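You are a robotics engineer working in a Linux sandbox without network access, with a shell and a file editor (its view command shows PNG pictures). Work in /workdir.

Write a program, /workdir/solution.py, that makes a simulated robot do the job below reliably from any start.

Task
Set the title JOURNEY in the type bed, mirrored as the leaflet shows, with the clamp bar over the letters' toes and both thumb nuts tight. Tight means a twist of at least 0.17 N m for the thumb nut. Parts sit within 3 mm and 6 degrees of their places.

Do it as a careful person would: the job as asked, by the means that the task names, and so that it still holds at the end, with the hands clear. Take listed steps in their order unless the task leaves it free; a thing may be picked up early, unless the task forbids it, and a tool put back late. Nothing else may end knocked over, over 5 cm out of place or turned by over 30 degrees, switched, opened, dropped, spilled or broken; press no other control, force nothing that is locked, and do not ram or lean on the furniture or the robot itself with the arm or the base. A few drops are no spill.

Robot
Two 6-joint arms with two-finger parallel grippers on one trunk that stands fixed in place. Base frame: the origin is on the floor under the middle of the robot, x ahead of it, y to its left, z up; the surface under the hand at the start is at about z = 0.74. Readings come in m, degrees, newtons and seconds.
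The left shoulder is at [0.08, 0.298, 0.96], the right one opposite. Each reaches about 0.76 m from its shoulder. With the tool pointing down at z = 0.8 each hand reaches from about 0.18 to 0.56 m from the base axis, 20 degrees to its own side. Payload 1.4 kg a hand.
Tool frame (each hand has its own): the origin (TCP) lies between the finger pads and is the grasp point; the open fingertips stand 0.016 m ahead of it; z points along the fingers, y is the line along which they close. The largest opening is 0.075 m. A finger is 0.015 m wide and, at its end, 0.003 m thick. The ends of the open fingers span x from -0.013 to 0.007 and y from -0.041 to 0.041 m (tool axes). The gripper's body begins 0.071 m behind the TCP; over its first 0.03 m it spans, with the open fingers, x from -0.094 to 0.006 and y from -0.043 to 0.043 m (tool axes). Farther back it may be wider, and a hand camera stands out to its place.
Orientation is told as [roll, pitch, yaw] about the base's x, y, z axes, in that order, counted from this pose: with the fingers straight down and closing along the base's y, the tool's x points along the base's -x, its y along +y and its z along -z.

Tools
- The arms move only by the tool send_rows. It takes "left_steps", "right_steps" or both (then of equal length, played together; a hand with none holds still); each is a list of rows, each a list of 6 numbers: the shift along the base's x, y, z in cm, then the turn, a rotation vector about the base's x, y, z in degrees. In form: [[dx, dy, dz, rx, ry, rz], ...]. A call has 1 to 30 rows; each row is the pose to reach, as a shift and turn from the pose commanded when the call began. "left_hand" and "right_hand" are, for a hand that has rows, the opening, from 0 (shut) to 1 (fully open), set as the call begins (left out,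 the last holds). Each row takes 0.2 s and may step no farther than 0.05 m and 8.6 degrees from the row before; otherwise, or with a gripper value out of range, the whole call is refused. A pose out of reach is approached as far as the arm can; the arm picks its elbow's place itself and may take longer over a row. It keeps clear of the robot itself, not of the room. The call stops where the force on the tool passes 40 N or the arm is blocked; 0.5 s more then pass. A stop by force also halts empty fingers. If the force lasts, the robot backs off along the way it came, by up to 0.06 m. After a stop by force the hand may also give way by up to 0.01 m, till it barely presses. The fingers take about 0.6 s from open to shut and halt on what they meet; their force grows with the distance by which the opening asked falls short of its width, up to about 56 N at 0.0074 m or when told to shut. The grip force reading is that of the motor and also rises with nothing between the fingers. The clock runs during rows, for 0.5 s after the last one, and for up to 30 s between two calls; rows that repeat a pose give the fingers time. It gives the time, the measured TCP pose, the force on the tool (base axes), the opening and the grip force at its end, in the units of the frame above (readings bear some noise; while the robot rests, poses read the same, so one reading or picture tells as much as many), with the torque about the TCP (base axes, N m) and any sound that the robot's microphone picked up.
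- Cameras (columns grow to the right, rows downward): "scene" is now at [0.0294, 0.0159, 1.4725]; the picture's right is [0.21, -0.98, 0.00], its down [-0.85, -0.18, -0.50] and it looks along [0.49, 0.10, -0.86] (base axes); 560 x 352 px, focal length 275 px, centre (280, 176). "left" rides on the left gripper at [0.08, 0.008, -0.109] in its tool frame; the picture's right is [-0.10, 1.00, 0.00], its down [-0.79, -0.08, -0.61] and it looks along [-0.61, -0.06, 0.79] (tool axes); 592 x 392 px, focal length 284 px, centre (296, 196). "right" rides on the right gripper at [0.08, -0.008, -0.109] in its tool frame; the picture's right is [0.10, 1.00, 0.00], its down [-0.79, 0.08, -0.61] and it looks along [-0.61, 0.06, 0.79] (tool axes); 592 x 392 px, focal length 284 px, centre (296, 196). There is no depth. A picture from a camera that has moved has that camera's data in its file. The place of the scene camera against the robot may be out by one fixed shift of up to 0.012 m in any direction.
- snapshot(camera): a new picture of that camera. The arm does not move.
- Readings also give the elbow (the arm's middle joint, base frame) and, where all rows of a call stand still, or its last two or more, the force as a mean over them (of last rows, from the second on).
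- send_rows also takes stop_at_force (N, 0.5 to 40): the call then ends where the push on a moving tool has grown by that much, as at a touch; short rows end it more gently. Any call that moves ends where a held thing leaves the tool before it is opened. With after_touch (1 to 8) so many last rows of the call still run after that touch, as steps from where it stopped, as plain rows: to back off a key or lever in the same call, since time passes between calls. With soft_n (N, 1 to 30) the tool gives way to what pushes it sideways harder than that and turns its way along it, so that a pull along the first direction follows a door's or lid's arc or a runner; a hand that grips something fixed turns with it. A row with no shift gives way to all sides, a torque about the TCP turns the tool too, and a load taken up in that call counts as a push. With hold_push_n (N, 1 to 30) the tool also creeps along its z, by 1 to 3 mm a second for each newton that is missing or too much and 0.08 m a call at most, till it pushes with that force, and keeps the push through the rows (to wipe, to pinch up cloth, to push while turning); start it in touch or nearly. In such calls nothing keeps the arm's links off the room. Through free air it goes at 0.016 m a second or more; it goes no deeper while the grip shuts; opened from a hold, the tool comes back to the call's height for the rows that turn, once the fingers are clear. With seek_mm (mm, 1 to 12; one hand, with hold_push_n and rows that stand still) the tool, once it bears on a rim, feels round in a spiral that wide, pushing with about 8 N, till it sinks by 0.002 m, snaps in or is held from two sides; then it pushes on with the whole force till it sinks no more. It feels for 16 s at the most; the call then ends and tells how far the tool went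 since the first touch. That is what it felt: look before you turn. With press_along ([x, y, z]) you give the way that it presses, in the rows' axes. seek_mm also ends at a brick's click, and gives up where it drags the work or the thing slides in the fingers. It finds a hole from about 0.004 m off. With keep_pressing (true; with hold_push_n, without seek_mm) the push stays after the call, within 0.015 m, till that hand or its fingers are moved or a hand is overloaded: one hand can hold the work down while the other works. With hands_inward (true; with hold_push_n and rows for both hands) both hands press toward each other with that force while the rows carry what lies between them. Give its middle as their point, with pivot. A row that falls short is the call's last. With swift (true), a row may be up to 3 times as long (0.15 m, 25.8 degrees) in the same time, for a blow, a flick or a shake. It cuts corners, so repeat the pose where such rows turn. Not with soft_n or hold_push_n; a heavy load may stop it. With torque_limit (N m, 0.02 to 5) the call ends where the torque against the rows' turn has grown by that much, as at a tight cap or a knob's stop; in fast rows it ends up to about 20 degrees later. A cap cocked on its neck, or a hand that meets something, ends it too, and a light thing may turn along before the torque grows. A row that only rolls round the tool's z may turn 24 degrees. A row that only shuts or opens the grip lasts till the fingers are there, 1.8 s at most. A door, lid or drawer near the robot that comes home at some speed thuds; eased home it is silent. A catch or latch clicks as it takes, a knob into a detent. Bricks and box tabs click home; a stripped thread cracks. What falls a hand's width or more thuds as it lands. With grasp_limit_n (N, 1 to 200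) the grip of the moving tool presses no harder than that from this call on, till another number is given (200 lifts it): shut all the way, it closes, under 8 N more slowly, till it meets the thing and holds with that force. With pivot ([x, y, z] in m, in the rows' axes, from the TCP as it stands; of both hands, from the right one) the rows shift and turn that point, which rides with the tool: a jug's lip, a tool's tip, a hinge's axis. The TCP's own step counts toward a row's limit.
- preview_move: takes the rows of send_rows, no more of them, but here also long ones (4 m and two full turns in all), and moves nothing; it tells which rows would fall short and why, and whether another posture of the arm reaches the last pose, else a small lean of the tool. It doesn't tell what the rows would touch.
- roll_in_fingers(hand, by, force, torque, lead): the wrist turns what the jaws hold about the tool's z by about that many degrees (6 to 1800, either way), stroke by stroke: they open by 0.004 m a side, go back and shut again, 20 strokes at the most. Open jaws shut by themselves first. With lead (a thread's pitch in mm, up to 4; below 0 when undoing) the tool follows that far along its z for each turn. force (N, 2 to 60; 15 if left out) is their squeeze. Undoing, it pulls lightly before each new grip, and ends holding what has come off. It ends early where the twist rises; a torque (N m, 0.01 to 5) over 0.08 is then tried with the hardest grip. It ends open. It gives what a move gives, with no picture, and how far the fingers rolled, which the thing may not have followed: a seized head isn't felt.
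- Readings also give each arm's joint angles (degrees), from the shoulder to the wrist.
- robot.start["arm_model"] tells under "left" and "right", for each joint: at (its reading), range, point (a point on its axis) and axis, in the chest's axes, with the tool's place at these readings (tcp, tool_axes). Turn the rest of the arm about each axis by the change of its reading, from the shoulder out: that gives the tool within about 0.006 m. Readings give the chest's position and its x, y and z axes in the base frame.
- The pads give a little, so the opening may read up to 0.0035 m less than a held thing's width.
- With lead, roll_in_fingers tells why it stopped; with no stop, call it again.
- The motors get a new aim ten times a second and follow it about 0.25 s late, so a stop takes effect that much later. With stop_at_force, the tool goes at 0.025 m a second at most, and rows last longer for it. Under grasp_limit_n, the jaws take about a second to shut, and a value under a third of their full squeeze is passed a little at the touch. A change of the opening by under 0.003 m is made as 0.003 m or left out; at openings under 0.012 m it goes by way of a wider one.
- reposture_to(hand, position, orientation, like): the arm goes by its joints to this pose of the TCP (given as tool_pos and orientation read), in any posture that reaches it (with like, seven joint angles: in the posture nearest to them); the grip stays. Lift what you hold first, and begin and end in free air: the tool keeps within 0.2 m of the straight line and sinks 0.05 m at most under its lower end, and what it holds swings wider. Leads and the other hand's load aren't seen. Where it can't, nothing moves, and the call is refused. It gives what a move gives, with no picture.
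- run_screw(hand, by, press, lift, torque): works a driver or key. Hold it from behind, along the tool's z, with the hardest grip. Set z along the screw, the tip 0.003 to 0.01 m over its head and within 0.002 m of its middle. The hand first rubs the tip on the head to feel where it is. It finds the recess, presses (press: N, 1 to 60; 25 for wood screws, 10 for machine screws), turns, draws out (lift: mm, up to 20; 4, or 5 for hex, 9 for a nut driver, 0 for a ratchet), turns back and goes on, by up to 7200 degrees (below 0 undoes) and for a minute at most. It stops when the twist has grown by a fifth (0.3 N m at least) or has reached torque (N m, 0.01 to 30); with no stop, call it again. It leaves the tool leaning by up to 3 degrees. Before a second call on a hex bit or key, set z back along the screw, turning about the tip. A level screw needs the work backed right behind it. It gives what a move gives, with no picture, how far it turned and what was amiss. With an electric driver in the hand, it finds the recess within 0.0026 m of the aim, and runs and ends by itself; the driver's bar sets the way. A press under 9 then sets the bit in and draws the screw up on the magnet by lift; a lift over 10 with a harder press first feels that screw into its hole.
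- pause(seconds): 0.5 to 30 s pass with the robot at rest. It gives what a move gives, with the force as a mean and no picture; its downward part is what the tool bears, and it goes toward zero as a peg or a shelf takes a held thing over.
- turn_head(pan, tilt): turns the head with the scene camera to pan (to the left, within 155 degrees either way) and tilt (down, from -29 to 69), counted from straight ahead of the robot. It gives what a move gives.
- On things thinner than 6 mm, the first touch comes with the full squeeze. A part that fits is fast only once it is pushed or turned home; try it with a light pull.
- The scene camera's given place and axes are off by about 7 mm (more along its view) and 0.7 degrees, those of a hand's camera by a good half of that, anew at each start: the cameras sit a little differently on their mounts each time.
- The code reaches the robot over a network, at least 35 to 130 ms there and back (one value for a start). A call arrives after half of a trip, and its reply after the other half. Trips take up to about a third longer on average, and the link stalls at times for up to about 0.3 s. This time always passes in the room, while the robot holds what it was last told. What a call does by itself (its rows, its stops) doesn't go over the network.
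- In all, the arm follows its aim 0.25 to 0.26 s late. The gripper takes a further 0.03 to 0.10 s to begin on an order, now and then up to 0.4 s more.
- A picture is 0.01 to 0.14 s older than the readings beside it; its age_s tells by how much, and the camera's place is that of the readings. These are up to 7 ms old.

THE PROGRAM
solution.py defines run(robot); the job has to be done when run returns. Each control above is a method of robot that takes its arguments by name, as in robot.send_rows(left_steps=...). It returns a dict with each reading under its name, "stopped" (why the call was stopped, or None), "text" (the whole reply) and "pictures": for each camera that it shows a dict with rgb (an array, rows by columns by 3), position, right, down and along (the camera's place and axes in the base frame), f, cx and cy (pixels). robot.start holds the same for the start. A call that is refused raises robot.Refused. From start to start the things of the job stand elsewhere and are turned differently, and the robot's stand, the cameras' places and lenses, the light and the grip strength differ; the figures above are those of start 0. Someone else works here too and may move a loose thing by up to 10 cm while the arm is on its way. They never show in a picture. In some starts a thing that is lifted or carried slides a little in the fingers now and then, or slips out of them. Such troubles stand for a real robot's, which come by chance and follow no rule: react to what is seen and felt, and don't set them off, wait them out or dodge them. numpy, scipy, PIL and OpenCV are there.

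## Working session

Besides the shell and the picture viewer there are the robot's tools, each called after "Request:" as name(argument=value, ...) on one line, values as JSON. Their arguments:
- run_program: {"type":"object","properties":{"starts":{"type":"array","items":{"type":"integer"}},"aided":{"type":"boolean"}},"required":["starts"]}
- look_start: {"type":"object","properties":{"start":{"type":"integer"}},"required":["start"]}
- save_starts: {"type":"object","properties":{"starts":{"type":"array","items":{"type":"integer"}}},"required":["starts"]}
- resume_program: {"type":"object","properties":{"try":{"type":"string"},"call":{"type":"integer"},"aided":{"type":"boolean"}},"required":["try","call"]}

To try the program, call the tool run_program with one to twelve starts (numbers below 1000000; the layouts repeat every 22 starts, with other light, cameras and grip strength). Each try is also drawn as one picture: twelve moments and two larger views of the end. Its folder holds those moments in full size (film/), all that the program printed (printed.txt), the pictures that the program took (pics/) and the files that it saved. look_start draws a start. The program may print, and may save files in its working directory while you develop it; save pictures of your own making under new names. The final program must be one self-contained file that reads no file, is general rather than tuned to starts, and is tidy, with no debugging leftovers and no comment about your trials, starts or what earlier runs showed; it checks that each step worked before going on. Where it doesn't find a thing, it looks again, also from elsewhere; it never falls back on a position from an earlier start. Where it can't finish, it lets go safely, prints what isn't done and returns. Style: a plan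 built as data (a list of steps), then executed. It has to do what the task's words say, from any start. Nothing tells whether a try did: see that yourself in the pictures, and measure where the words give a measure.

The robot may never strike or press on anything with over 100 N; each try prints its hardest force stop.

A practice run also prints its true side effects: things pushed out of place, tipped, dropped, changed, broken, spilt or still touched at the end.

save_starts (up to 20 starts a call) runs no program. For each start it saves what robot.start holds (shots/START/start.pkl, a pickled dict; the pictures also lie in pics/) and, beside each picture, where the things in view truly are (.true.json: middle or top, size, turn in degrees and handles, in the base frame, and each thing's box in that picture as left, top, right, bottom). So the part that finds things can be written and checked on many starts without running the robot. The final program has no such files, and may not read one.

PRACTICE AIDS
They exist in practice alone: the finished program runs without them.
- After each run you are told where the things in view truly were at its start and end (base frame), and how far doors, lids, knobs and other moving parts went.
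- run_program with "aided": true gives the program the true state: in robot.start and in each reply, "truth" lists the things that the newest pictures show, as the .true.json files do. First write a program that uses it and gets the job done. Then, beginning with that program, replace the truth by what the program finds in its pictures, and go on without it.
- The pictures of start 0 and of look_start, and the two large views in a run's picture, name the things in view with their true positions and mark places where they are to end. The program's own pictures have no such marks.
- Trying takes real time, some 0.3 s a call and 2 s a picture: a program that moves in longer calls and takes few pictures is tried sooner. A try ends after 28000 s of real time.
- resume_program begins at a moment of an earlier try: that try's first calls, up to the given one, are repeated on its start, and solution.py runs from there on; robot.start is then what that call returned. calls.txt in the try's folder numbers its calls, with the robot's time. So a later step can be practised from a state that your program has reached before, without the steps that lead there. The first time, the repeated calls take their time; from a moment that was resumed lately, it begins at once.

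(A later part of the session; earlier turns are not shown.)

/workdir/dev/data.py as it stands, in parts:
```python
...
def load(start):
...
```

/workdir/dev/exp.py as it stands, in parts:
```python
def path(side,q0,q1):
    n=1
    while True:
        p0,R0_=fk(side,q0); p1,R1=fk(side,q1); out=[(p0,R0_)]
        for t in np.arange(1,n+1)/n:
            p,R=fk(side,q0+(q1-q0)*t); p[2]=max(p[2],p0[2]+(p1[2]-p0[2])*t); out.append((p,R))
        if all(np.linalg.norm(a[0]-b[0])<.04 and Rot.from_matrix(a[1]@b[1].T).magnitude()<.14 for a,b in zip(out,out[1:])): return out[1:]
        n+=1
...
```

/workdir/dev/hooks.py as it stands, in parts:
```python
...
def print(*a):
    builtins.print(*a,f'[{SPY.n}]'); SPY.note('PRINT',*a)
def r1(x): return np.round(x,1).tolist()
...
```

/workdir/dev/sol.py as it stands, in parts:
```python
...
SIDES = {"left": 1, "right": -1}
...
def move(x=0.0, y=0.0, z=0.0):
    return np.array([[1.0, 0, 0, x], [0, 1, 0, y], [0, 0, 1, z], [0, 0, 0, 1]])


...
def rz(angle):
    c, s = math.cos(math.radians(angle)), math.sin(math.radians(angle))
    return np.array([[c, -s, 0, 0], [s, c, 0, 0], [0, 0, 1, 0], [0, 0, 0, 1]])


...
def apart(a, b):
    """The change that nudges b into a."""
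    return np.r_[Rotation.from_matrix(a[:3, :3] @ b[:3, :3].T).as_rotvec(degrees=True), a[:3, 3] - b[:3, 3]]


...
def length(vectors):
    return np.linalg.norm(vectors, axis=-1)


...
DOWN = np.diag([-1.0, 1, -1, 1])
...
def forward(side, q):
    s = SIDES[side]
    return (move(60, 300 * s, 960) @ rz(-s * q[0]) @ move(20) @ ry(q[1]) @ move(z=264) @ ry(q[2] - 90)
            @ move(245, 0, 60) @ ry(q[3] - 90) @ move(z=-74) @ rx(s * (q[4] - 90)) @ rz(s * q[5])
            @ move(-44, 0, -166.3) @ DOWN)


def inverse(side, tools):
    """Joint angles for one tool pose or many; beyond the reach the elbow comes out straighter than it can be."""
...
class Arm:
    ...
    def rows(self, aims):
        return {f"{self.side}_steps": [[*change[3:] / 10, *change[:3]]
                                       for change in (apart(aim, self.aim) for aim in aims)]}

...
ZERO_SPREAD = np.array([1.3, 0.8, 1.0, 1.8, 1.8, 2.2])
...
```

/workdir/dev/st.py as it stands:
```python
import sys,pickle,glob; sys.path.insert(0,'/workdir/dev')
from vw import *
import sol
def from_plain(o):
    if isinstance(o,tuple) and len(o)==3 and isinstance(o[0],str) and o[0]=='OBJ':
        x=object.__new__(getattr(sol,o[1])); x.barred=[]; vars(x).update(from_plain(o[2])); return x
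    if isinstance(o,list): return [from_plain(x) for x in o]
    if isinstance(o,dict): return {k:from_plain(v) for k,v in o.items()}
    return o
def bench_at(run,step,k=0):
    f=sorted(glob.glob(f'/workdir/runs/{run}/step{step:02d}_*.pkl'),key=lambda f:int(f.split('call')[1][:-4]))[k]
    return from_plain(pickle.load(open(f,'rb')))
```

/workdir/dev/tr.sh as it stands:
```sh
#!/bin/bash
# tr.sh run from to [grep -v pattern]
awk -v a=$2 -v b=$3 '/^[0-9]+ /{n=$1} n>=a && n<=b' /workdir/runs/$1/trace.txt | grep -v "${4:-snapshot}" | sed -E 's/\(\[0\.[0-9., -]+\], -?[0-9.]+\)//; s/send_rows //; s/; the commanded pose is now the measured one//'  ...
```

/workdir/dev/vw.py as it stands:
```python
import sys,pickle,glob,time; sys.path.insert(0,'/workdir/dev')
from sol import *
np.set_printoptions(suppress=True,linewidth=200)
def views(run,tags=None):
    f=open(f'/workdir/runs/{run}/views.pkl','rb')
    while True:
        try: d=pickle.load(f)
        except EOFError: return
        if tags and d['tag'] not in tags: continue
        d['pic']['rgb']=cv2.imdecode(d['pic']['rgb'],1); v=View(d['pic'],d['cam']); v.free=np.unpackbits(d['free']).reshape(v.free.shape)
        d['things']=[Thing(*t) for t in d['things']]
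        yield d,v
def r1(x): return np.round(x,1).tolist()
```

```bash
cd /workdir && cat > /tmp/t8.py <<'E'
import sys,pickle; sys.path.insert(0,'/workdir/dev')
from st import *
ALL=pickle.load(open('/tmp/d7.pkl','rb')); rows=[]
for name,(S,truth,est,reads) in ALL.items():
  for side in SIDES:
    def res(p,use):
        bed=truth@rz(p[9])
        return np.concatenate([w@apart(move(*p[6:9]*use)@forward(s,q+p[:6])@m@seen,move(*p[10:12]*(1-use))@bed) for s,q,seen,w,m in S if s==side]+[p[:6]/(ZERO_SPREAD*1.5),p[6:9]/20,p[9:10]/(0.3 if use else 0.8),p[10:12]/12])
    r0=optimize.least_squares(res,np.zeros(12),args=(0,)); r=optimize.least_squares(res,np.zeros(12),args=(1,))
    q0=inverse(side,reads[side])
    print(name[4:],side[0],'old',round(length(r0.fun[:36])/6**.5,1),'new',round(length(r.fun[:36])/6**.5,1),'zero',r1(r.x[:6]),'shift',r1(r.x[6:9]),'at start',r1((forward(side,q0)-forward(side,q0+r.x[:6]))[:3,3]))
    rows.append((side,r.x[:6],r.x[6:9]))
pickle.dump(rows,open('/tmp/d8.pkl','wb'))
Z=np.array([r[1] for r in rows]); print(Z.std(0),Z.mean(0))
def res(p,side=None):
    out=[]
    for s,z,sh in rows:
        t=move(p[0],p[1]*SIDES[s],p[2])@rz(p[3]*SIDES[s])@DOWN; q=inverse(s,t)
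        out.append((forward(s,q)-forward(s,q+z))[:3,3]-sh)
    return np.array(out).ravel()
r=optimize.least_squares(res,[400,200,800,0]); print(r.x, r.fun.reshape(-1,3).std(0), np.array([x[2] for x in rows]).std(0))
E
OMP_NUM_THREADS=1 python3 /tmp/t8.py
```

```text
start67 l old 1.9 new 1.9 zero [0.4, -0.5, -0.0, -4.4, 0.4, -0.1] shift [-17.7, 5.5, -1.1] at start [-17.8, -6.2, -0.2]
start67 r old 1.3 new 1.3 zero [0.5, -0.2, -0.3, -1.5, 2.2, 4.6] shift [-9.9, -1.3, 0.2] at start [-8.7, -2.1, -0.7]
start71 l old 1.9 new 1.7 zero [-0.1, 0.1, 0.4, -2.4, 1.8, -3.9] shift [-11.0, -7.5, 5.7] at start [-3.8, -12.4, 1.8]
start71 r old 1.5 new 1.5 zero [0.3, -0.2, 0.3, 0.5, 1.7, 2.4] shift [0.7, 0.5, 2.9] at start [1.5, 2.7, 0.7]
start72 l old 1.6 new 1.5 zero [-1.3, 0.5, 0.9, 3.3, -0.4, -2.2] shift [12.6, -6.5, 3.0] at start [17.3, 6.1, 3.8]
start72 r old 1.6 new 1.6 zero [-0.4, 0.3, 0.3, 1.3, -0.1, 2.1] shift [5.0, -0.3, 2.7] at start [4.1, 3.4, 1.6]
start73 l old 2.5 new 2.4 zero [0.4, 0.6, 0.1, 0.9, 2.0, -0.6] shift [2.8, -0.7, 4.7] at start [4.8, -2.0, 0.9]
start73 r old 1.1 new 1.1 zero [-0.4, -0.4, 0.1, -1.0, -1.5, 0.5] shift [-5.4, -4.8, -1.1] at start [-1.9, -4.4, -1.2]
start74 l old 2.0 new 2.0 zero [-0.5, -0.1, 0.6, 2.9, -1.0, -0.1] shift [13.7, 0.7, 1.0] at start [11.7, 9.7, 0.2]
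start74 r old 1.5 new 1.5 zero [0.6, -0.4, 0.6, 1.0, 1.5, 2.2] shift [5.8, -3.2, 0.2] at start [5.1, 3.1, 0.2]
start75 l old 1.9 new 1.9 zero [-0.1, -0.0, 0.8, 0.7, -0.1, 6.7] shift [6.0, 5.5, 1.9] at start [5.8, 8.4, 2.4]
start75 r old 3.2 new 2.6 zero [-0.1, 0.5, 1.3, -2.9, 1.3, 2.5] shift [-6.2, 0.9, 12.9] at start [-9.6, -1.9, 9.2]
start73 l old 2.0 new 2.0 zero [0.5, 0.7, 0.0, 0.9, 1.9, -0.6] shift [3.4, -0.4, 5.2] at start [4.2, -1.8, 1.3]
start73 r old 1.0 new 1.0 zero [-0.4, -0.4, 0.2, -0.9, -1.5, 0.4] shift [-5.1, -4.1, -0.7] at start [-1.5, -3.9, -1.1]
start74 l old 2.2 new 2.2 zero [-0.5, -0.1, 0.5, 3.0, -1.0, -0.2] shift [12.7, 0.0, 0.3] at start [11.9, 9.3, -0.3]
start74 r old 1.6 new 1.6 zero [0.5, -0.4, 0.6, 1.0, 1.4, 2.1] shift [5.3, -3.2, -0.2] at start [5.1, 3.2, 0.0]
start75 l old 1.9 new 1.9 zero [-0.1, -0.1, 0.9, 0.7, -0.2, 6.7] shift [6.6, 5.6, 2.1] at start [6.0, 8.8, 2.5]
start75 r old 3.1 new 2.7 zero [-0.4, 0.1, 1.6, -2.9, 1.2, 2.3] shift [-6.6, 2.9, 11.2] at start [-8.7, -0.1, 8.4]
start76 l old 2.1 new 2.0 zero [-0.1, -0.6, 1.0, 2.3, -0.4, 0.5] shift [14.4, 2.3, -0.3] at start [10.3, 9.3, 0.1]
start76 r old 1.6 new 1.6 zero [-0.8, -0.6, 0.7, -0.8, -1.1, -2.5] shift [-5.4, 1.8, -1.4] at start [0.6, 2.3, 0.9]
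start77 l old 2.2 new 2.2 zero [-0.8, 0.3, 0.1, -1.0, -0.8, 0.8] shift [-9.7, 0.4, 2.9] at start [-2.4, -2.5, 2.7]
start77 r old 1.5 new 1.5 zero [-0.2, -0.5, 1.3, 0.8, 1.7, -1.7] shift [5.0, 6.8, 2.9] at start [7.0, 9.4, 1.9]
start79 l old 1.5 new 1.4 zero [-1.4, -0.2, 1.6, 1.5, -0.3, -0.9] shift [7.1, -6.3, 3.2] at start [14.7, 2.8, 3.8]
start79 r old 2.1 new 1.9 zero [0.4, 0.3, 0.5, -0.1, -1.1, -0.5] shift [6.4, -6.0, 5.2] at start [4.8, -3.3, 2.9]
start80 l old 2.2 new 2.1 zero [-0.2, 0.2, 0.3, -1.6, 1.1, 0.2] shift [-9.0, -1.8, 4.5] at start [-3.0, -6.0, 2.7]
start80 r old 1.3 new 1.3 zero [-0.8, -0.3, 0.8, 0.2, -1.6, -2.5] shift [3.1, 1.6, 2.9] at start [4.3, 1.6, 1.5]
start81 l old 1.3 new 1.3 zero [-0.5, -0.3, 0.9, 1.7, -0.5, -0.2] shift [8.3, -0.4, -0.3] at start [9.8, 5.1, 0.8]
start81 r old 1.9 new 1.9 zero [-0.2, -0.4, 1.1, -2.4, -1.6, -1.5] shift [-4.3, -4.9, 3.1] at start [-3.3, -4.9, 2.9]
start82 l old 1.7 new 1.7 zero [0.0, 0.1, 0.7, 1.1, 1.8, -3.4] shift [4.1, -5.6, 3.4] at start [8.4, -3.7, 1.1]
start82 r old 2.6 new 2.6 zero [0.1, -0.3, 1.0, -2.4, -1.2, 0.0] shift [-3.2, -8.7, 3.1] at start [-4.3, -5.6, 3.6]
start83 l old 2.6 new 2.4 zero [-0.4, -0.4, 0.9, -3.9, -1.3, 1.8] shift [-12.2, 3.2, 6.0] at start [-9.7, -6.1, 4.2]
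start83 r old 2.0 new 2.0 zero [-0.1, -0.6, 1.3, -2.1, 0.9, -4.8] shift [-5.8, 3.7, 0.6] at start [-4.8, 3.5, 3.5]
start84 l old 1.9 new 1.9 zero [-0.8, 0.2, 0.0, 0.1, -1.1, -2.9] shift [-3.6, 0.1, 0.9] at start [1.0, -2.1, 1.2]
start84 r old 1.4 new 1.3 zero [-1.2, -0.4, 0.7, -5.4, -0.3, -0.6] shift [-24.0, 4.7, 3.8] at start [-20.4, -4.8, 3.9]
[0.52000373 0.35136046 0.46667963 2.12799851 1.25592468 2.59382877] [-0.23603171 -0.11429949  0.64204239 -0.35960967  0.10607485  0.1919951 ]
[ 381.96003924  255.89099419 1025.12305418    0.17121705] [2.16645987 2.14308615 1.3194563 ] [9.049383   4.08691645 3.11949503]
```

```bash
cd /workdir && cat runs/029_start80/printed.txt; W=420 dev/tr.sh 029_start80 270 312 'snapshot\|# bed'
```

```text
Trying to set the R: the left arm was held up (out of reach). [296]
Trying to set the R: the left arm was held up (out of reach). [305]
Trying to set the R: the left arm was held up (out of reach). [314]
Trying to set the R: the left arm was held up (out of reach). [323]
Trying to set the R: the left arm was held up (out of reach). [332]
Trying to set the R: the left arm was held up (out of reach). [341]
Trying to set the R: the left arm was held up (out of reach). [350]
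Not done: set the R; set the Y; set the E; set the N; check the row; lay the clamp bar; check the row under the bar; put on the first nut; tighten the first nut; put on the second nut; tighten the second nut; check the whole; take the hands away [357]
end; wall 773 cpu 118
270 17r[-8.09, -4.05, -4.11, 40.34, -58.27, 20.58] left_hand=0.493 [0.3029, 0.1497, 0.8119] [0.0, 0.3, 0.2] 0.0386 
271 3r[-0.01, 0.01, -2.31, 0.0, 0.0, 0.0] [0.3026, 0.1497, 0.7885] [-0.8, -0.4, 0.2] 0.0386 
   # look 24:0.72@[349, 180, 751]/90
273 6r[1.81, 1.39, -1.91, 0.65, 0.1, 0.7] [0.3201, 0.163, 0.7694] [-0.3, 0.2, -0.1] 0.0386 
   # reach miss [-0.0, -0.2, -0.2, -0.6, -0.6, -0.0] lag [0.4, 0.1, 0.0, -0.3, 0.9, -1.2]
274 5r[1.22, 1.25, -1.44, -0.09, 0.18, 0.07] [0.3318, 0.1738, 0.755] [-1.1, 0.0, 0.7] 0.0386 
275 2r[0.03, 0.12, 0.0, 0.07, 0.06, 0.1] [0.3318, 0.1765, 0.7543] [-0.5, 0.1, 0.9] 0.0386 
276 2r[0.03, -0.07, 0.05, -0.1, -0.1, 0.05] [0.3317, 0.1765, 0.7545] [0.1, -0.1, -1.1] 0.0386 
277 2r[0.04, -0.07, 0.04, -0.13, -0.13, 0.06] [0.3331, 0.1749, 0.7554] [0.0, -0.4, -0.1] 0.0386 
278 2r[-0.06, 0.04, -0.02, 0.13, 0.12, -0.14] [0.3331, 0.1751, 0.7554] [0.7, 0.2, 0.4] 0.0386 
   # reach miss [-0.1, -0.1, 0.2, 0.8, -0.4, 0.4] lag [0.6, 0.2, -0.1, -0.7, 1.6, -0.8]
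279 3r[0.0, 0.0, 0.0, 0.0, 0.0, 0.0] grasp_limit_n=25 left_hand=0.0 [0.3326, 0.1754, 0.7554] [0.2, 0.6, 0.2] 0.0254 
280 5r[0.03, -0.14, 3.69, -0.25, -0.05, -0.13] [0.333, 0.1755, 0.7908] [0.1, -0.3, -0.6] 0.0254 
   # load letter 24 wide 0.71 change [-0.0, -19.6, 0.1, -6.9, 0.1, 9.0] gap 25.4 z 786.1 [0.344, 0.179, 0.785]
282 15r[-3.98, -0.15, 6.37, -62.95, 44.83, 26.85] [0.2941, 0.1732, 0.8568] [-0.7, 0.1, -0.4] 0.0254 
283 8r[4.94, 2.63, 0.27, -34.12, -1.39, 22.78] [0.3426, 0.2001, 0.8573] [0.7, 1.1, 0.5] 0.0254 
284 5r[-0.03, -0.01, -5.93, 0.0, 0.0, 0.0] [0.341, 0.2, 0.7985] [-0.6, -0.1, -0.1] 0.0254 
285 4r[0.1, 0.0, -1.6, -0.2, -0.22, 0.21] [0.3452, 0.2008, 0.7996] [-3.8, 2.7, 10.8] 0.0254 
286 2r[0.22, 0.07, 1.7, -1.94, 0.81, 1.19] [0.3459, 0.2014, 0.8007] [-0.8, -0.4, 0.4] 0.0254 
   # reach miss [-2.3, 0.7, 1.6, 3.7, 1.1, 18.1] lag [0.2, -0.1, -0.2, -0.7, -0.6, -1.1]
287 3r[0.0, 0.0, -0.7, 0.0, 0.0, 0.0] [0.3463, 0.2014, 0.801] [-2.5, 0.8, 6.7] 0.0254 
288 1r[0.11, 0.06, 0.74, -0.52, 0.18, 0.35] [0.3464, 0.2014, 0.8014] [0.4, 1.0, 0.4] 0.0254 
289 3r[0.0, 0.0, 0.0, 0.0, 0.0, 0.0] left_hand=0.485 [0.3464, 0.2016, 0.8013] [-1.0, 0.7, 0.4] 0.0363 
290 5r[-0.06, 4.0, 2.24, -0.1, -0.11, 0.32] [0.3454, 0.2394, 0.8221] [-0.7, -0.6, 0.6] 0.0363 
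   # plan letter 24 wide [344.0, 180.0, 751.5] w 26.0 tilt 0 grip [6.0, -0.0, 23.2] [0.0, 0.0, -1.0] drop [341.0, 180.0, 740.0]
291 15r[-6.23, -3.55, 2.46, 14.7, -49.94, -64.17] left_hand=0.493 [0.2839, 0.2058, 0.8476] [3.4, 1.1, -0.5] 0.0363 
292 15r[5.25, -1.49, -3.29, 8.15, -39.47, -90.97] left_hand=0.493 [0.3365, 0.1905, 0.8153] [2.0, -1.1, 0.0] 0.0363 
293 2r[0.2, -0.18, -0.15, 0.38, -0.7, -2.05] left_hand=0.493 [0.3382, 0.1894, 0.8141] [-0.5, 0.7, -0.6] 0.0363 
294 2r[-0.0, 0.0, -0.58, 0.0, 0.0, 0.0] [0.3394, 0.1886, 0.8086] [0.2, 0.7, 1.1] 0.0363 
   # look S:0.85@[496, 196, 758]/0 N:0.84@[275, 133, 749]/0 18:0.74@[338, 135, 751]/90
   # plan letter 18 wide [337.7, 135.0, 750.9] w 26.0 tilt 30 grip [14.5, -0.0, 22.1] [-0.9, 0.0, -0.5] drop [344.2, 175.9, 742.2]
296 18r[3.12, -5.68, 1.04, 25.99, 23.51, 82.67] left_hand=0.493 [0.3663, 0.1339, 0.8177] [-1.0, -0.3, -0.2] 0.0363 left hand out of reach, approached as far as the arm can: row 17 (row 17: joint 4 at its end (1 is at the shoulder); short by 0.004 m and 2.0 degrees)
   # PRINT Trying to set the R: the left arm was held up (out of reach).
297 pause seconds=0.5 [0.22, -0.5292, 0.9493] [0.1, 0.5, 0.4] 0.0188 
298 1r[-0.01, 0.0, 0.0, -0.0, -0.0, -0.1] [0.3662, 0.1339, 0.8177] [-0.7, 1.2, 0.5] 0.0363 
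299 pause seconds=0.5 [0.22, -0.5292, 0.9493] [0.4, -0.6, -0.2] 0.0188 
300 1r[0.0, 0.08, -0.07, -0.13, 0.15, -0.0] [0.22, -0.5292, 0.9493] [-0.4, 0.5, 0.6] 0.0188 
   # STEP 3 have the bed in order
301 21r[-14.62, 39.61, 13.23, 13.42, -28.37, 54.91] [0.2209, 0.5297, 0.9475] [-0.5, 0.0, -0.6] 0.0363 
302 25r[18.91, 46.72, -13.58, -1.28, -0.88, 49.26] [0.4099, -0.0624, 0.8159] [0.1, 0.1, -0.8] 0.0188 
   # part J [-1.5, 0.9, 0.0, 1.6, 0.4, 0.1] 0.9
   # part O [0.2, 0.6, -0.0, 1.1, 0.9, 2.8] 0.94
   # part U [0.4, 0.3, -0.1, -1.8, 0.8, 3.1] 0.92
   # STEP 7 set the R
304 25r[-18.91, -46.8, 13.65, 1.47, 0.79, -49.26] [0.2214, -0.5305, 0.9484] [0.6, 0.0, 0.4] 0.0188 
   # plan letter 18 wide [337.7, 135.0, 750.9] w 26.0 tilt 30 grip [14.5, -0.0, 22.1] [-0.9, 0.0, -0.5] drop [344.2, 175.9, 742.2]
305 21r[14.91, -39.76, -13.27, -13.69, 29.65, -52.55] left_hand=0.493 [0.3836, 0.1702, 0.8319] [1.2, 0.1, 0.9] 0.0363 left hand out of reach, approached as far as the arm can: row 18 (row 18: joint 4 at its end (1 is at the shoulder); short by 0.01 m and 2.0 degrees)
   # PRINT Trying to set the R: the left arm was held up (out of reach).
306 pause seconds=0.5 [0.2212, -0.5304, 0.9484] [0.6, -0.6, 0.4] 0.0188 
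307 1r[0.0, 0.0, 0.01, 0.0, 0.0, 0.0] [0.3836, 0.1702, 0.8319] [-0.5, 1.2, 0.4] 0.0363 
308 pause seconds=0.5 [0.2212, -0.5304, 0.9484] [0.7, -0.6, 0.6] 0.0188 
309 1r[0.12, -0.04, -0.16, 0.09, 0.21, 0.0] [0.2215, -0.5305, 0.9483] [0.7, -0.2, -0.3] 0.0188 
   # STEP 3 have the bed in order
310 20r[-16.36, 35.98, 11.8, 14.4, -25.62, 48.76] [0.2205, 0.5293, 0.946] [0.5, 0.6, 0.0] 0.0363 
311 25r[18.69, 46.82, -13.46, -1.47, -1.03, 49.26] [0.4076, -0.0624, 0.8157] [-0.3, -1.4, 0.4] 0.0188 
   # part J [-1.5, 1.8, -0.5, 1.8, 0.4, -0.2] 0.88
   # part O [-0.0, 1.2, -0.1, 1.2, 0.9, 2.7] 0.92
   # part U [0.5, 0.6, 0.5, -1.6, 0.9, 3.3] 0.91
   # STEP 7 set the R
```

```bash
cd /workdir && grep -h -B1 -i 'out of reach' runs/029_*/trace.txt | grep -v '^--' | grep -v PRINT | grep -i 'out of reach' | cut -c1-420 | head -40
```

```text
418 send_rows 15r[1.07, 4.94, 3.31, 1.04, 31.5, -68.96] left_hand=0.493 [0.2992, 0.1165, 0.8224] [-0.3, 0.9, 0.1] 0.0371 left hand out of reach, approached as far as the arm can: row 4 (row 4: the arm would meet the robot's body; short by 0.006 m and 4.0 degrees)
296 send_rows 18r[3.12, -5.68, 1.04, 25.99, 23.51, 82.67] left_hand=0.493 [0.3663, 0.1339, 0.8177] [-1.0, -0.3, -0.2] 0.0363 left hand out of reach, approached as far as the arm can: row 17 (row 17: joint 4 at its end (1 is at the shoulder); short by 0.004 m and 2.0 degrees)
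305 send_rows 21r[14.91, -39.76, -13.27, -13.69, 29.65, -52.55] left_hand=0.493 [0.3836, 0.1702, 0.8319] [1.2, 0.1, 0.9] 0.0363 left hand out of reach, approached as far as the arm can: row 18 (row 18: joint 4 at its end (1 is at the shoulder); short by 0.01 m and 2.0 degrees)
314 send_rows 21r[14.91, -39.76, -13.27, -13.69, 29.65, -52.55] left_hand=0.493 [0.3788, 0.1592, 0.8243] [-2.3, 0.3, 0.0] 0.0363 left hand out of reach, approached as far as the arm can: row 19 (row 19: joint 4 at its end (1 is at the shoulder); short by 0.02 m and 3.0 degrees)
323 send_rows 21r[14.91, -39.76, -13.27, -13.69, 29.65, -52.55] left_hand=0.493 [0.3828, 0.1687, 0.8315] [1.8, 0.3, -0.4] 0.0363 left hand out of reach, approached as far as the arm can: row 18 (row 18: joint 4 at its end (1 is at the shoulder); short by 0.01 m and 2.0 degrees)
332 send_rows 21r[14.91, -39.76, -13.27, -13.69, 29.65, -52.55] left_hand=0.493 [0.3838, 0.1699, 0.8295] [2.7, 0.0, 0.0] 0.0363 left hand out of reach, approached as far as the arm can: row 18 (row 18: joint 4 at its end (1 is at the shoulder); short by 0.01 m and 2.0 degrees)
341 send_rows 21r[14.91, -39.76, -13.27, -13.69, 29.65, -52.55] left_hand=0.493 [0.3826, 0.1699, 0.8316] [-1.9, 0.2, -0.1] 0.0363 left hand out of reach, approached as far as the arm can: row 18 (row 18: joint 4 at its end (1 is at the shoulder); short by 0.01 m and 1.0 degrees)
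350 send_rows 21r[14.91, -39.76, -13.27, -13.69, 29.65, -52.55] left_hand=0.493 [0.3828, 0.1684, 0.8295] [-4.7, 1.1, 0.3] 0.0363 left hand out of reach, approached as far as the arm can: row 18 (row 18: joint 4 at its end (1 is at the shoulder); short by 0.01 m and 2.0 degrees)
133 send_rows 5r[-2.57, -0.04, 3.89, -0.17, -0.28, 0.01] [0.3182, 0.1354, 0.7934] [-0.1, 1.6, -0.6] 0.0336 left hand out of reach, approached as far as the arm can: row 4 (row 4: the arm would meet the robot's body; short by 0.008 m and 0.0 degrees)
137 send_rows 5r[-2.61, 0.07, 3.75, 0.04, 0.17, 0.09] [0.3187, 0.1361, 0.7935] [-0.6, 0.6, -0.3] 0.0446 left hand out of reach, approached as far as the arm can: row 1 (row 1: the arm would meet the robot's body; short by 0.012 m and 0.0 degrees)
141 send_rows 5r[-2.6, -0.0, 3.8, -0.04, 0.16, 0.03] [0.3188, 0.1354, 0.7941] [0.4, 0.0, -0.3] 0.0556 left hand out of reach, approached as far as the arm can: row 1 (row 1: the arm would meet the robot's body; short by 0.012 m and 0.0 degrees)
145 send_rows 5r[-2.67, -0.05, 3.74, -0.0, -0.24, 0.03] [0.3188, 0.1347, 0.7943] [0.7, -0.4, 0.1] 0.0666 left hand out of reach, approached as far as the arm can: row 1 (row 1: the arm would meet the robot's body; short by 0.012 m and 0.0 degrees)
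149 send_rows 5r[-2.66, 0.03, 3.72, -0.04, 0.16, 0.03] [0.3189, 0.1348, 0.7943] [0.1, 0.2, -0.5] 0.0746 left hand out of reach, approached as far as the arm can: row 1 (row 1: the arm would meet the robot's body; short by 0.012 m and 0.0 degrees)
787 send_rows 3r[-0.06, -1.1, 0.0, 0.0, 0.0, 0.0] [0.3457, -0.0802, 0.7881] [0.6, 0.1, 0.5] 0.0252 left hand out of reach, approached as far as the arm can: row 1 (row 1: joint 4 at its end (1 is at the shoulder); short by 0.004 m and 0.0 degrees)
```

```bash
cd /workdir && cat runs/029_start83/printed.txt; grep -n 'STEP\|# plan' runs/029_start83/trace.txt | head -40 | cut -c1-170; W=200 dev/tr.sh 029_start83 56 130 'snapshot\|# look\|# load'
```

```text
Trying to set the Y: the Y couldn't be lined up with the bed. [278]
Trying to set the E: the E doesn't go into its place. [435]
Trying to set the E: the left arm was held up (it fell short). [487]
Trying to have the bed in order: not in place: Y. [508]
Trying to set the Y: the Y couldn't be lined up with the bed. [615]
Trying to have the bed in order: not in place: U, R. [636]
Trying to set the R: not in place: R. [716]
Trying to set the R: the left arm was held up (out of reach). [787]
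Trying to have the bed in order: not in place: O, U. [808]
Trying to have the bed in order: something keeps the fingers from the U. [824]
Trying to have the bed in order: something keeps the fingers from the U. [843]
Trying to have the bed in order: something keeps the fingers from the U. [862]
Trying to have the bed in order: something keeps the fingers from the U. [881]
Not done: have the bed in order; set the O; set the U; set the R; set the Y; set the E; set the N; check the row; lay the clamp bar; check the row under the bar; put on the first nut; tighten the first nut; put on the second nut; tighten the second nut; check the whole; take the hands away [885]
end; wall 1620 cpu 123
1:   # STEP 0 find the type bed
45:   # STEP 1 find the parts
73:   # STEP 2 draw the bed within reach
113:   # STEP 3 have the bed in order
114:   # STEP 4 set the J
115:   # plan J [407.9, 333.7, 751.8] w 26.0 tilt 0 grip [3.0, -0.0, 31.2] [0.0, 0.0, -1.0] drop None
176:   # STEP 5 set the O
177:   # plan O [359.7, 333.8, 755.1] w 26.0 tilt 0 grip [0.0, 0.0, 31.2] [0.0, 0.0, -1.0] drop None
228:   # STEP 6 set the U
229:   # plan U [597.9, 331.6, 760.5] w 26.0 tilt 20 grip [3.5, -0.0, 28.7] [-0.3, 0.0, -0.9] drop None
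287:   # STEP 7 set the R
288:   # plan letter 20 wide [599.9, 214.6, 751.9] w 26.0 tilt 40 grip [-10.3, 0.0, 22.8] [0.8, -0.0, -0.6] drop [348.1, 167.8, 742.4]
293:   # plan R [601.9, 215.6, 753.7] w 26.0 tilt 40 grip [-10.3, 0.0, 22.8] [0.8, -0.0, -0.6] drop [348.1, 167.8, 742.4]
316:   # plan R [344.0, 168.0, 753.6] w 26.0 tilt 10 grip [3.6, -0.0, 30.9] [-0.2, 0.0, -1.0] drop None
373:   # STEP 8 set the Y
374:   # plan Y [545.4, 298.9, 761.9] w 26.0 tilt 20 grip [7.2, -0.0, 30.0] [-0.3, 0.0, -0.9] drop None
442:   # STEP 3 have the bed in order
452:   # STEP 8 set the Y
455:   # plan Y [344.0, 168.0, 751.5] w 26.0 tilt 20 grip [7.2, -0.0, 30.0] [-0.3, 0.0, -0.9] drop None
521:   # STEP 9 set the E
522:   # plan letter 18 wide [654.7, 455.3, 751.5] w 20.5 tilt 30 grip [-15.6, 9.0, 10.2] [0.9, -0.5, 0.0] drop [341.1, 156.5, 753.3]
550:   # plan letter 18 wide [344.0, 168.0, 752.6] w 26.0 tilt 40 grip [-10.3, 0.0, 22.8] [0.8, -0.0, -0.6] drop [348.1, 167.8, 742.2]
556:   # plan E [340.0, 166.9, 747.7] w 26.0 tilt 50 grip [-11.9, 0.0, 24.4] [0.6, -0.0, -0.8] drop [341.0, 165.2, 742.2]
578:   # plan E [344.0, 168.0, 753.3] w 26.0 tilt 20 grip [7.2, -0.0, 30.0] [-0.3, 0.0, -0.9] drop None
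692:   # STEP 3 have the bed in order
703:   # STEP 9 set the E
706:   # plan E [344.0, 168.0, 751.5] w 26.0 tilt 10 grip [6.6, -0.0, 30.4] [-0.2, 0.0, -1.0] drop None
776:   # STEP 3 have the bed in order
800:   # STEP 3 have the bed in order
811:   # plan Y [412.3, -91.4, 767.9] w 26.0 tilt 27 grip [15.2, -0.0, 16.0] [-1.0, 0.0, -0.2] drop None
839:   # plan R [348.5, -87.7, 776.1] w 26.0 tilt 8 grip [5.7, -0.0, 25.5] [-0.2, 0.0, -1.0] drop None
861:   # STEP 8 set the Y
862:   # plan Y [272.0, 144.0, 752.0] w 26.0 tilt 10 grip [12.3, -0.0, 15.5] [-1.0, 0.0, -0.2] drop [269.0, 155.5, 752.0]
887:   # plan Y [272.0, 144.0, 752.0] w 26.0 tilt 40 grip [14.2, -0.0, 26.0] [-0.8, 0.0, -0.6] drop None
967:   # STEP 3 have the bed in order
992:   # STEP 3 have the bed in order
1001:   # STEP 6 set the U
1004:   # plan U [400.6, 167.4, 756.1] w 26.0 tilt 0 grip [0.0, 0.0, 31.2] [0.0, 0.0, -1.0] drop None
1063:   # STEP 7 set the R
1064:   # plan R [419.8, 167.0, 754.0] w 26.0 tilt 10 grip [3.6, -0.0, 30.9] [-0.2, 0.0, -1.0] drop None
56 15r[3.21, 5.68, -0.33, -16.87, -8.52, 84.02] left_hand=1.0 [0.4119, 0.3483, 0.8408] [-1.9, 0.0, 0.0] 0.0749 
57 15r[5.47, 11.88, 0.38, -13.49, 8.71, 93.72] left_hand=1.0 [0.4661, 0.4666, 0.8463] [-0.9, -0.9, 0.6] 0.0749 
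58 1r[0.0, 0.0, 0.0, 0.0, 0.0, 0.0] left_hand=1.0 [0.4661, 0.4666, 0.8464] [-0.9, -0.8, 0.6] 0.0749 
60 9r[12.75, -5.72, -1.21, 1.3, -14.77, 20.59] left_hand=1.0 [0.5923, 0.4113, 0.8305] [2.0, 0.9, 0.3] 0.0749 
62 11r[-11.52, -8.86, 1.26, 1.24, 14.99, -40.49] left_hand=1.0 [0.4792, 0.3209, 0.8459] [-2.9, -0.1, 0.3] 0.0749 
   # STEP 2 draw the bed within reach
64 17r[-6.14, -21.99, -3.28, 17.61, -24.62, -83.7] left_hand=0.25 [0.4173, 0.1015, 0.8121] [-0.5, -0.2, 0.2] 0.0185 
   # bed True 0.77 [454.5, 119.3, 741.2] 175.57 0.15  
66 5r[0.44, -0.11, -2.16, 0.09, -0.21, -0.36] [0.4215, 0.099, 0.7924] [-0.1, -0.6, 1.0] 0.0185 
67 2r[0.02, 0.1, -0.14, -0.12, 0.09, 0.0] [0.4228, 0.0994, 0.7913] [-0.3, 0.1, -0.5] 0.0185 
68 2r[-0.07, 0.07, -0.06, -0.02, 0.29, -0.06] [0.422, 0.1005, 0.7901] [-1.5, 0.4, 0.6] 0.0185 
   # reach miss [-0.1, -0.1, -0.0, 0.3, 0.1, -0.3] lag [0.2, 0.3, -0.2, -0.2, 1.0, -1.7]
69 5r[0.33, -0.03, -2.14, 0.12, 0.1, 0.04] [0.425, 0.0996, 0.7703] [-0.9, -0.1, 1.2] 0.0185 
70 2r[0.02, 0.04, -0.12, 0.02, 0.15, 0.02] [0.4242, 0.1, 0.7682] [-2.7, 2.3, 0.1] 0.0185 
71 2r[0.07, 0.01, 0.03, -0.15, -0.11, 0.07] [0.4246, 0.1003, 0.7684] [-0.8, -1.0, 1.2] 0.0185 
   # reach miss [0.2, 0.2, -0.1, -0.7, 0.1, -0.3] lag [-0.1, 0.1, -0.0, 1.4, 1.3, -2.3]
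72 3r[0.0, 0.0, 0.0, 0.0, 0.0, 0.0] grasp_limit_n=200 left_hand=0.0 [0.4245, 0.101, 0.7687] [-1.3, 0.7, 0.4] 0.0077 
73 4r[-0.76, -1.41, 0.16, 0.0, 0.0, 0.0] [0.4232, 0.098, 0.7689] [0.2, 4.6, 0.6] 0.008 
74 4r[-0.78, -1.4, 0.14, -0.45, 0.29, -0.14] [0.4224, 0.0969, 0.7692] [2.6, 6.4, -1.0] 0.008 
75 4r[-0.77, -1.41, 0.12, -1.66, 0.84, -0.22] [0.4222, 0.0953, 0.77] [5.7, 7.9, -0.5] 0.008 
76 4r[-0.81, -1.38, 0.06, -2.28, 0.99, -0.39] [0.4203, 0.0913, 0.7696] [5.6, 10.3, 0.8] 0.008 
77 4r[-0.82, -1.37, 0.15, -2.17, 1.29, -0.94] [0.4151, 0.0805, 0.7699] [4.4, 10.6, 0.9] 0.008 
78 4r[-0.86, -1.35, 0.15, -1.55, 1.13, -1.1] [0.4094, 0.0687, 0.7702] [5.2, 9.8, 0.5] 0.008 
79 4r[-0.9, -1.33, 0.14, -0.34, 0.52, -0.69] [0.4006, 0.0521, 0.7705] [5.4, 9.1, -0.1] 0.008 
80 4r[-0.91, -1.33, 0.11, 0.13, 0.47, -0.23] [0.3941, 0.0408, 0.7709] [5.4, 9.7, -0.7] 0.008 
81 4r[-0.88, -1.34, 0.09, -0.17, 0.58, 0.05] [0.3855, 0.0263, 0.7712] [5.3, 10.2, 4.7] 0.008 
82 4r[-0.83, -1.37, 0.06, 0.07, -0.09, 0.17] [0.3782, 0.0136, 0.7719] [5.4, 9.4, -1.8] 0.008 
83 4r[-0.81, -1.38, 0.01, -0.18, -0.14, 0.3] [0.3697, -0.0007, 0.7718] [3.6, 11.0, 1.3] 0.008 
84 4r[-0.76, -1.41, 0.02, -0.02, -0.16, 0.16] [0.3644, -0.0106, 0.7724] [5.9, 10.5, 0.2] 0.008 
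85 4r[-0.76, -1.41, -0.0, -0.71, 0.08, -0.01] [0.3582, -0.0205, 0.7723] [5.6, 11.9, 1.0] 0.008 
86 4r[-0.7, -1.44, 0.03, -0.92, 0.35, -0.36] [0.3522, -0.032, 0.7728] [5.3, 10.5, 1.6] 0.008 
87 4r[-0.72, -1.43, 0.0, -0.51, -0.26, -0.54] [0.3466, -0.0416, 0.7724] [3.6, 16.2, 2.7] 0.008 
88 4r[-0.69, -1.45, 0.06, -0.95, 0.11, -0.44] [0.3406, -0.053, 0.7731] [6.1, 12.9, 3.2] 0.008 
89 4r[-0.7, -1.44, 0.02, -0.89, -0.06, -0.26] [0.3345, -0.0645, 0.7731] [5.0, 13.4, 3.6] 0.008 
90 4r[-0.7, -1.44, 0.04, -0.81, -0.07, -0.17] [0.3299, -0.0741, 0.7733] [6.8, 14.4, 2.4] 0.008 
91 4r[-0.74, -1.42, 0.05, -0.74, -0.16, -0.24] [0.3229, -0.0878, 0.7736] [5.4, 15.2, 4.3] 0.008 
92 3r[-0.39, -0.71, 0.03, -0.39, 0.05, -0.13] [0.319, -0.0961, 0.7738] [6.0, 12.9, 1.0] 0.008 
93 6r[4.58, 7.44, -1.28, 14.7, -5.45, 5.77] [0.3227, -0.0938, 0.7729] [1.2, -0.1, 1.0] 0.0077 
94 3r[0.0, 0.0, 0.0, 0.0, 0.0, 0.0] left_hand=0.249 [0.3222, -0.0928, 0.7728] [0.5, 0.3, 1.0] 0.0189 
95 5r[-0.29, 0.35, 4.98, 0.54, -0.7, 0.27] [0.3154, -0.0911, 0.8135] [-0.8, 0.8, -0.8] 0.0189 
96 15r[0.15, 6.3, 5.99, 4.19, -4.04, -88.66] [0.3176, -0.0291, 0.8758] [1.2, -1.2, -0.6] 0.0189 
97 3r[0.1, 0.23, 0.37, 0.21, -0.96, -6.8] [0.3176, -0.0264, 0.8793] [-0.7, 2.9, -1.0] 0.0189 
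   # bed True 0.72 [354.8, -76.1, 745.0] 176.63 0.06  
   # STEP 3 have the bed in order
   # STEP 4 set the J
   # plan J [407.9, 333.7, 751.8] w 26.0 tilt 0 grip [3.0, -0.0, 31.2] [0.0, 0.0, -1.0] drop None
99 15r[9.02, 29.94, -4.35, 2.29, 12.23, 85.8] left_hand=0.493 [0.4098, 0.2727, 0.8382] [0.6, -0.4, 0.4] 0.0367 
100 5r[-1.52, 6.28, -2.25, 0.17, 2.66, 19.89] left_hand=0.493 [0.3938, 0.335, 0.817] [-0.2, -0.2, 0.6] 0.0367 
102 6r[0.17, 0.23, -2.56, -0.24, 0.17, -0.54] [0.3955, 0.3374, 0.7919] [0.4, -0.3, -0.1] 0.0367 
   # reach miss [-0.1, 0.1, 0.2, 0.0, 0.1, 0.4] lag [-0.0, 0.2, 0.0, -0.4, -0.2, -2.5]
103 5r[-0.04, -0.01, -2.26, 0.08, -0.11, -0.16] [0.3956, 0.3376, 0.7683] [-1.3, -0.5, 0.2] 0.0367 
   # reach miss [-0.1, -0.2, 0.2, 0.5, 0.3, -1.0] lag [0.0, 0.4, -0.1, -0.8, -0.5, -1.5]
104 3r[0.0, 0.0, 0.0, 0.0, 0.0, 0.0] grasp_limit_n=25 left_hand=0.0 [0.3953, 0.3377, 0.7672] [0.4, 0.0, 0.6] 0.0255 
105 5r[0.1, 0.07, 3.65, -0.04, -0.07, -0.08] [0.3934, 0.3375, 0.8009] [-0.7, -0.2, -0.4] 0.0255 
107 25r[-11.14, -40.68, 1.95, 2.54, -4.38, -8.77] [0.2851, -0.069, 0.8243] [0.0, -0.1, -0.3] 0.0255 
108 2r[-0.0, 0.0, -0.26, 0.0, 0.0, -0.0] [0.2851, -0.0691, 0.8232] [0.9, -0.4, 0.3] 0.0255 
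109 2r[-0.05, 0.0, -0.2, 0.23, -0.11, -0.2] [0.2848, -0.0698, 0.8208] [0.5, 0.7, -0.4] 0.0255 
   # reach miss [-0.1, -0.5, -0.1, 0.4, -0.7, 0.6] lag [0.3, 0.4, -0.1, -0.9, 0.7, -2.6]
   # bed True 0.77 [353.9, -77.1, 745.9] 176.31 0.19  ('load in bed', [-0.2, 2.6, 0.3, 61.4, 11.1, 52.2])
111 2r[0.07, 0.0, -0.1, -0.06, 1.84, -0.09] [0.2835, -0.0697, 0.818] [-0.3, 0.9, 0.3] 0.0255 
112 2r[0.16, -0.01, 0.09, -0.34, 0.47, 0.13] [0.2851, -0.0695, 0.8181] [-0.6, 0.2, 0.2] 0.0255 
   # reach miss [0.0, -0.3, -0.1, -0.7, 0.3, -1.3] lag [-0.0, 0.4, 0.2, 1.0, 0.4, 0.1]
   # bed True 0.73 [355.3, -76.2, 745.7] 176.59 0.1  ('load in bed', [-0.2, 0.7, -0.4, 63.8, 11.3, 50.2])
114 3r[0.24, 0.02, -0.97, -0.16, 0.7, 0.47] [0.2883, -0.0705, 0.8107] [-0.9, 0.2, 0.2] 0.0255 
115 2r[-0.05, 0.08, -0.16, -0.02, -0.01, -0.16] [0.2885, -0.0692, 0.8091] [-0.5, 0.0, 0.1] 0.0255 
   # reach miss [-0.0, 0.2, 0.2, 1.0, 0.1, 0.7] lag [-0.0, 0.1, -0.2, -0.5, 1.1, -2.3]
   # bed True 0.75 [355.5, -76.2, 745.5] 176.64 0.08  ('load in bed', [-0.1, -1.7, 0.2, 59.9, 10.8, 39.8])
117 2r[-0.16, -0.0, -0.25, -0.15, -1.21, -0.17] [0.2863, -0.0667, 0.8011] [1.4, -0.7, 0.7] 0.0255 
118 2r[-0.01, -0.25, 0.45, -0.55, -1.1, -0.13] [0.2856, -0.0693, 0.8069] [0.7, -0.4, 0.0] 0.0255 
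119 2r[0.04, 0.0, -0.09, 0.11, 0.03, 0.25] [0.2867, -0.0703, 0.8074] [-0.9, 0.0, -0.5] 0.0255 
120 2r[-0.04, 0.07, -0.13, 0.14, 0.31, -0.1] [0.2871, -0.0703, 0.8065] [0.6, -0.4, 0.1] 0.0255 
121 2r[-0.07, 0.07, -0.07, 0.14, 0.31, -0.17] [0.2861, -0.0693, 0.8058] [0.1, 0.6, 0.4] 0.0255 
   # reach miss [-0.3, -0.0, -0.2, -0.1, -0.0, 0.3] lag [0.2, 0.2, -0.1, -0.5, 0.2, 0.1]
122 6r[-0.0, -0.0, -1.4, 0.0, 0.0, 0.0] [0.2866, -0.0707, 0.795] [0.0, 0.6, -0.1] 0.0255 
   # held [0.4, 0.2, -0.2, 60.8, 12.8, 26.1] lag [0.3, 0.4, -0.1, -1.0, 1.6, -3.1]
123 4r[-0.0, -0.0, -1.11, 0.0, 0.0, 0.0] [0.2869, -0.0717, 0.7847] [-0.5, -0.2, 0.9] 0.0255 
   # held [0.8, 0.4, -0.2, 60.3, 14.1, 16.0] lag [0.7, 0.6, -0.1, -1.3, 2.6, -3.9]
124 1r[0.13, -0.26, 0.34, -0.71, -0.56, 0.09] [0.2869, -0.0721, 0.7837] [-0.8, 1.3, 0.5] 0.0255 
125 12r[-0.65, -0.86, -1.1, 0.0, 0.0, 0.0] [0.2815, -0.0743, 0.7832] [1.5, 0.9, 4.6] 0.0255 
   # held [-0.4, 0.4, -0.2, 65.7, 16.5, 14.2] lag [-1.2, 0.1, 0.1, -1.1, -6.0, -10.0]
126 1r[0.11, 0.6, 1.1, 1.19, -0.12, -0.1] [0.2827, -0.073, 0.7839] [2.9, -3.9, -0.4] 0.0255 
127 3r[-0.06, -1.1, 0.0, 0.0, 0.0, 0.0] [0.2816, -0.075, 0.7845] [-1.2, 4.6, 0.2] 0.0255 
   # held [-2.1, -0.0, -0.2, 65.8, 16.4, 15.1] lag [-1.7, -0.3, 0.0, -0.7, -10.3, -0.3]
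128 5r[0.13, 2.2, -0.0, 0.0, 0.0, 0.0] [0.2833, -0.07, 0.7834] [0.1, -1.7, -0.2] 0.0255 
   # held [0.6, 1.2, -0.1, 63.7, 12.5, 14.7] lag [1.1, 0.7, -0.1, -1.2, 6.7, 0.8]
129 3r[-0.06, -1.1, 0.0, 0.0, 0.0, 0.0] [0.2822, -0.0734, 0.7862] [-0.2, 0.4, 0.7] 0.0255 
   # held [-0.2, 0.6, -0.2, 64.9, 15.7, 17.3] lag [0.2, 0.2, -0.0, -0.7, -0.9, -2.0]
   # caught True
130 4r[-0.83, -0.55, -0.4, 0.0, 0.0, 0.0] [0.2807, -0.0743, 0.7846] [0.5, 2.2, 1.5] 0.0255 
   # held [-1.1, 1.4, -0.1, 66.1, 16.3, 15.6] lag [-0.6, 1.1, -0.0, -7.5, -5.5, -4.4]
```

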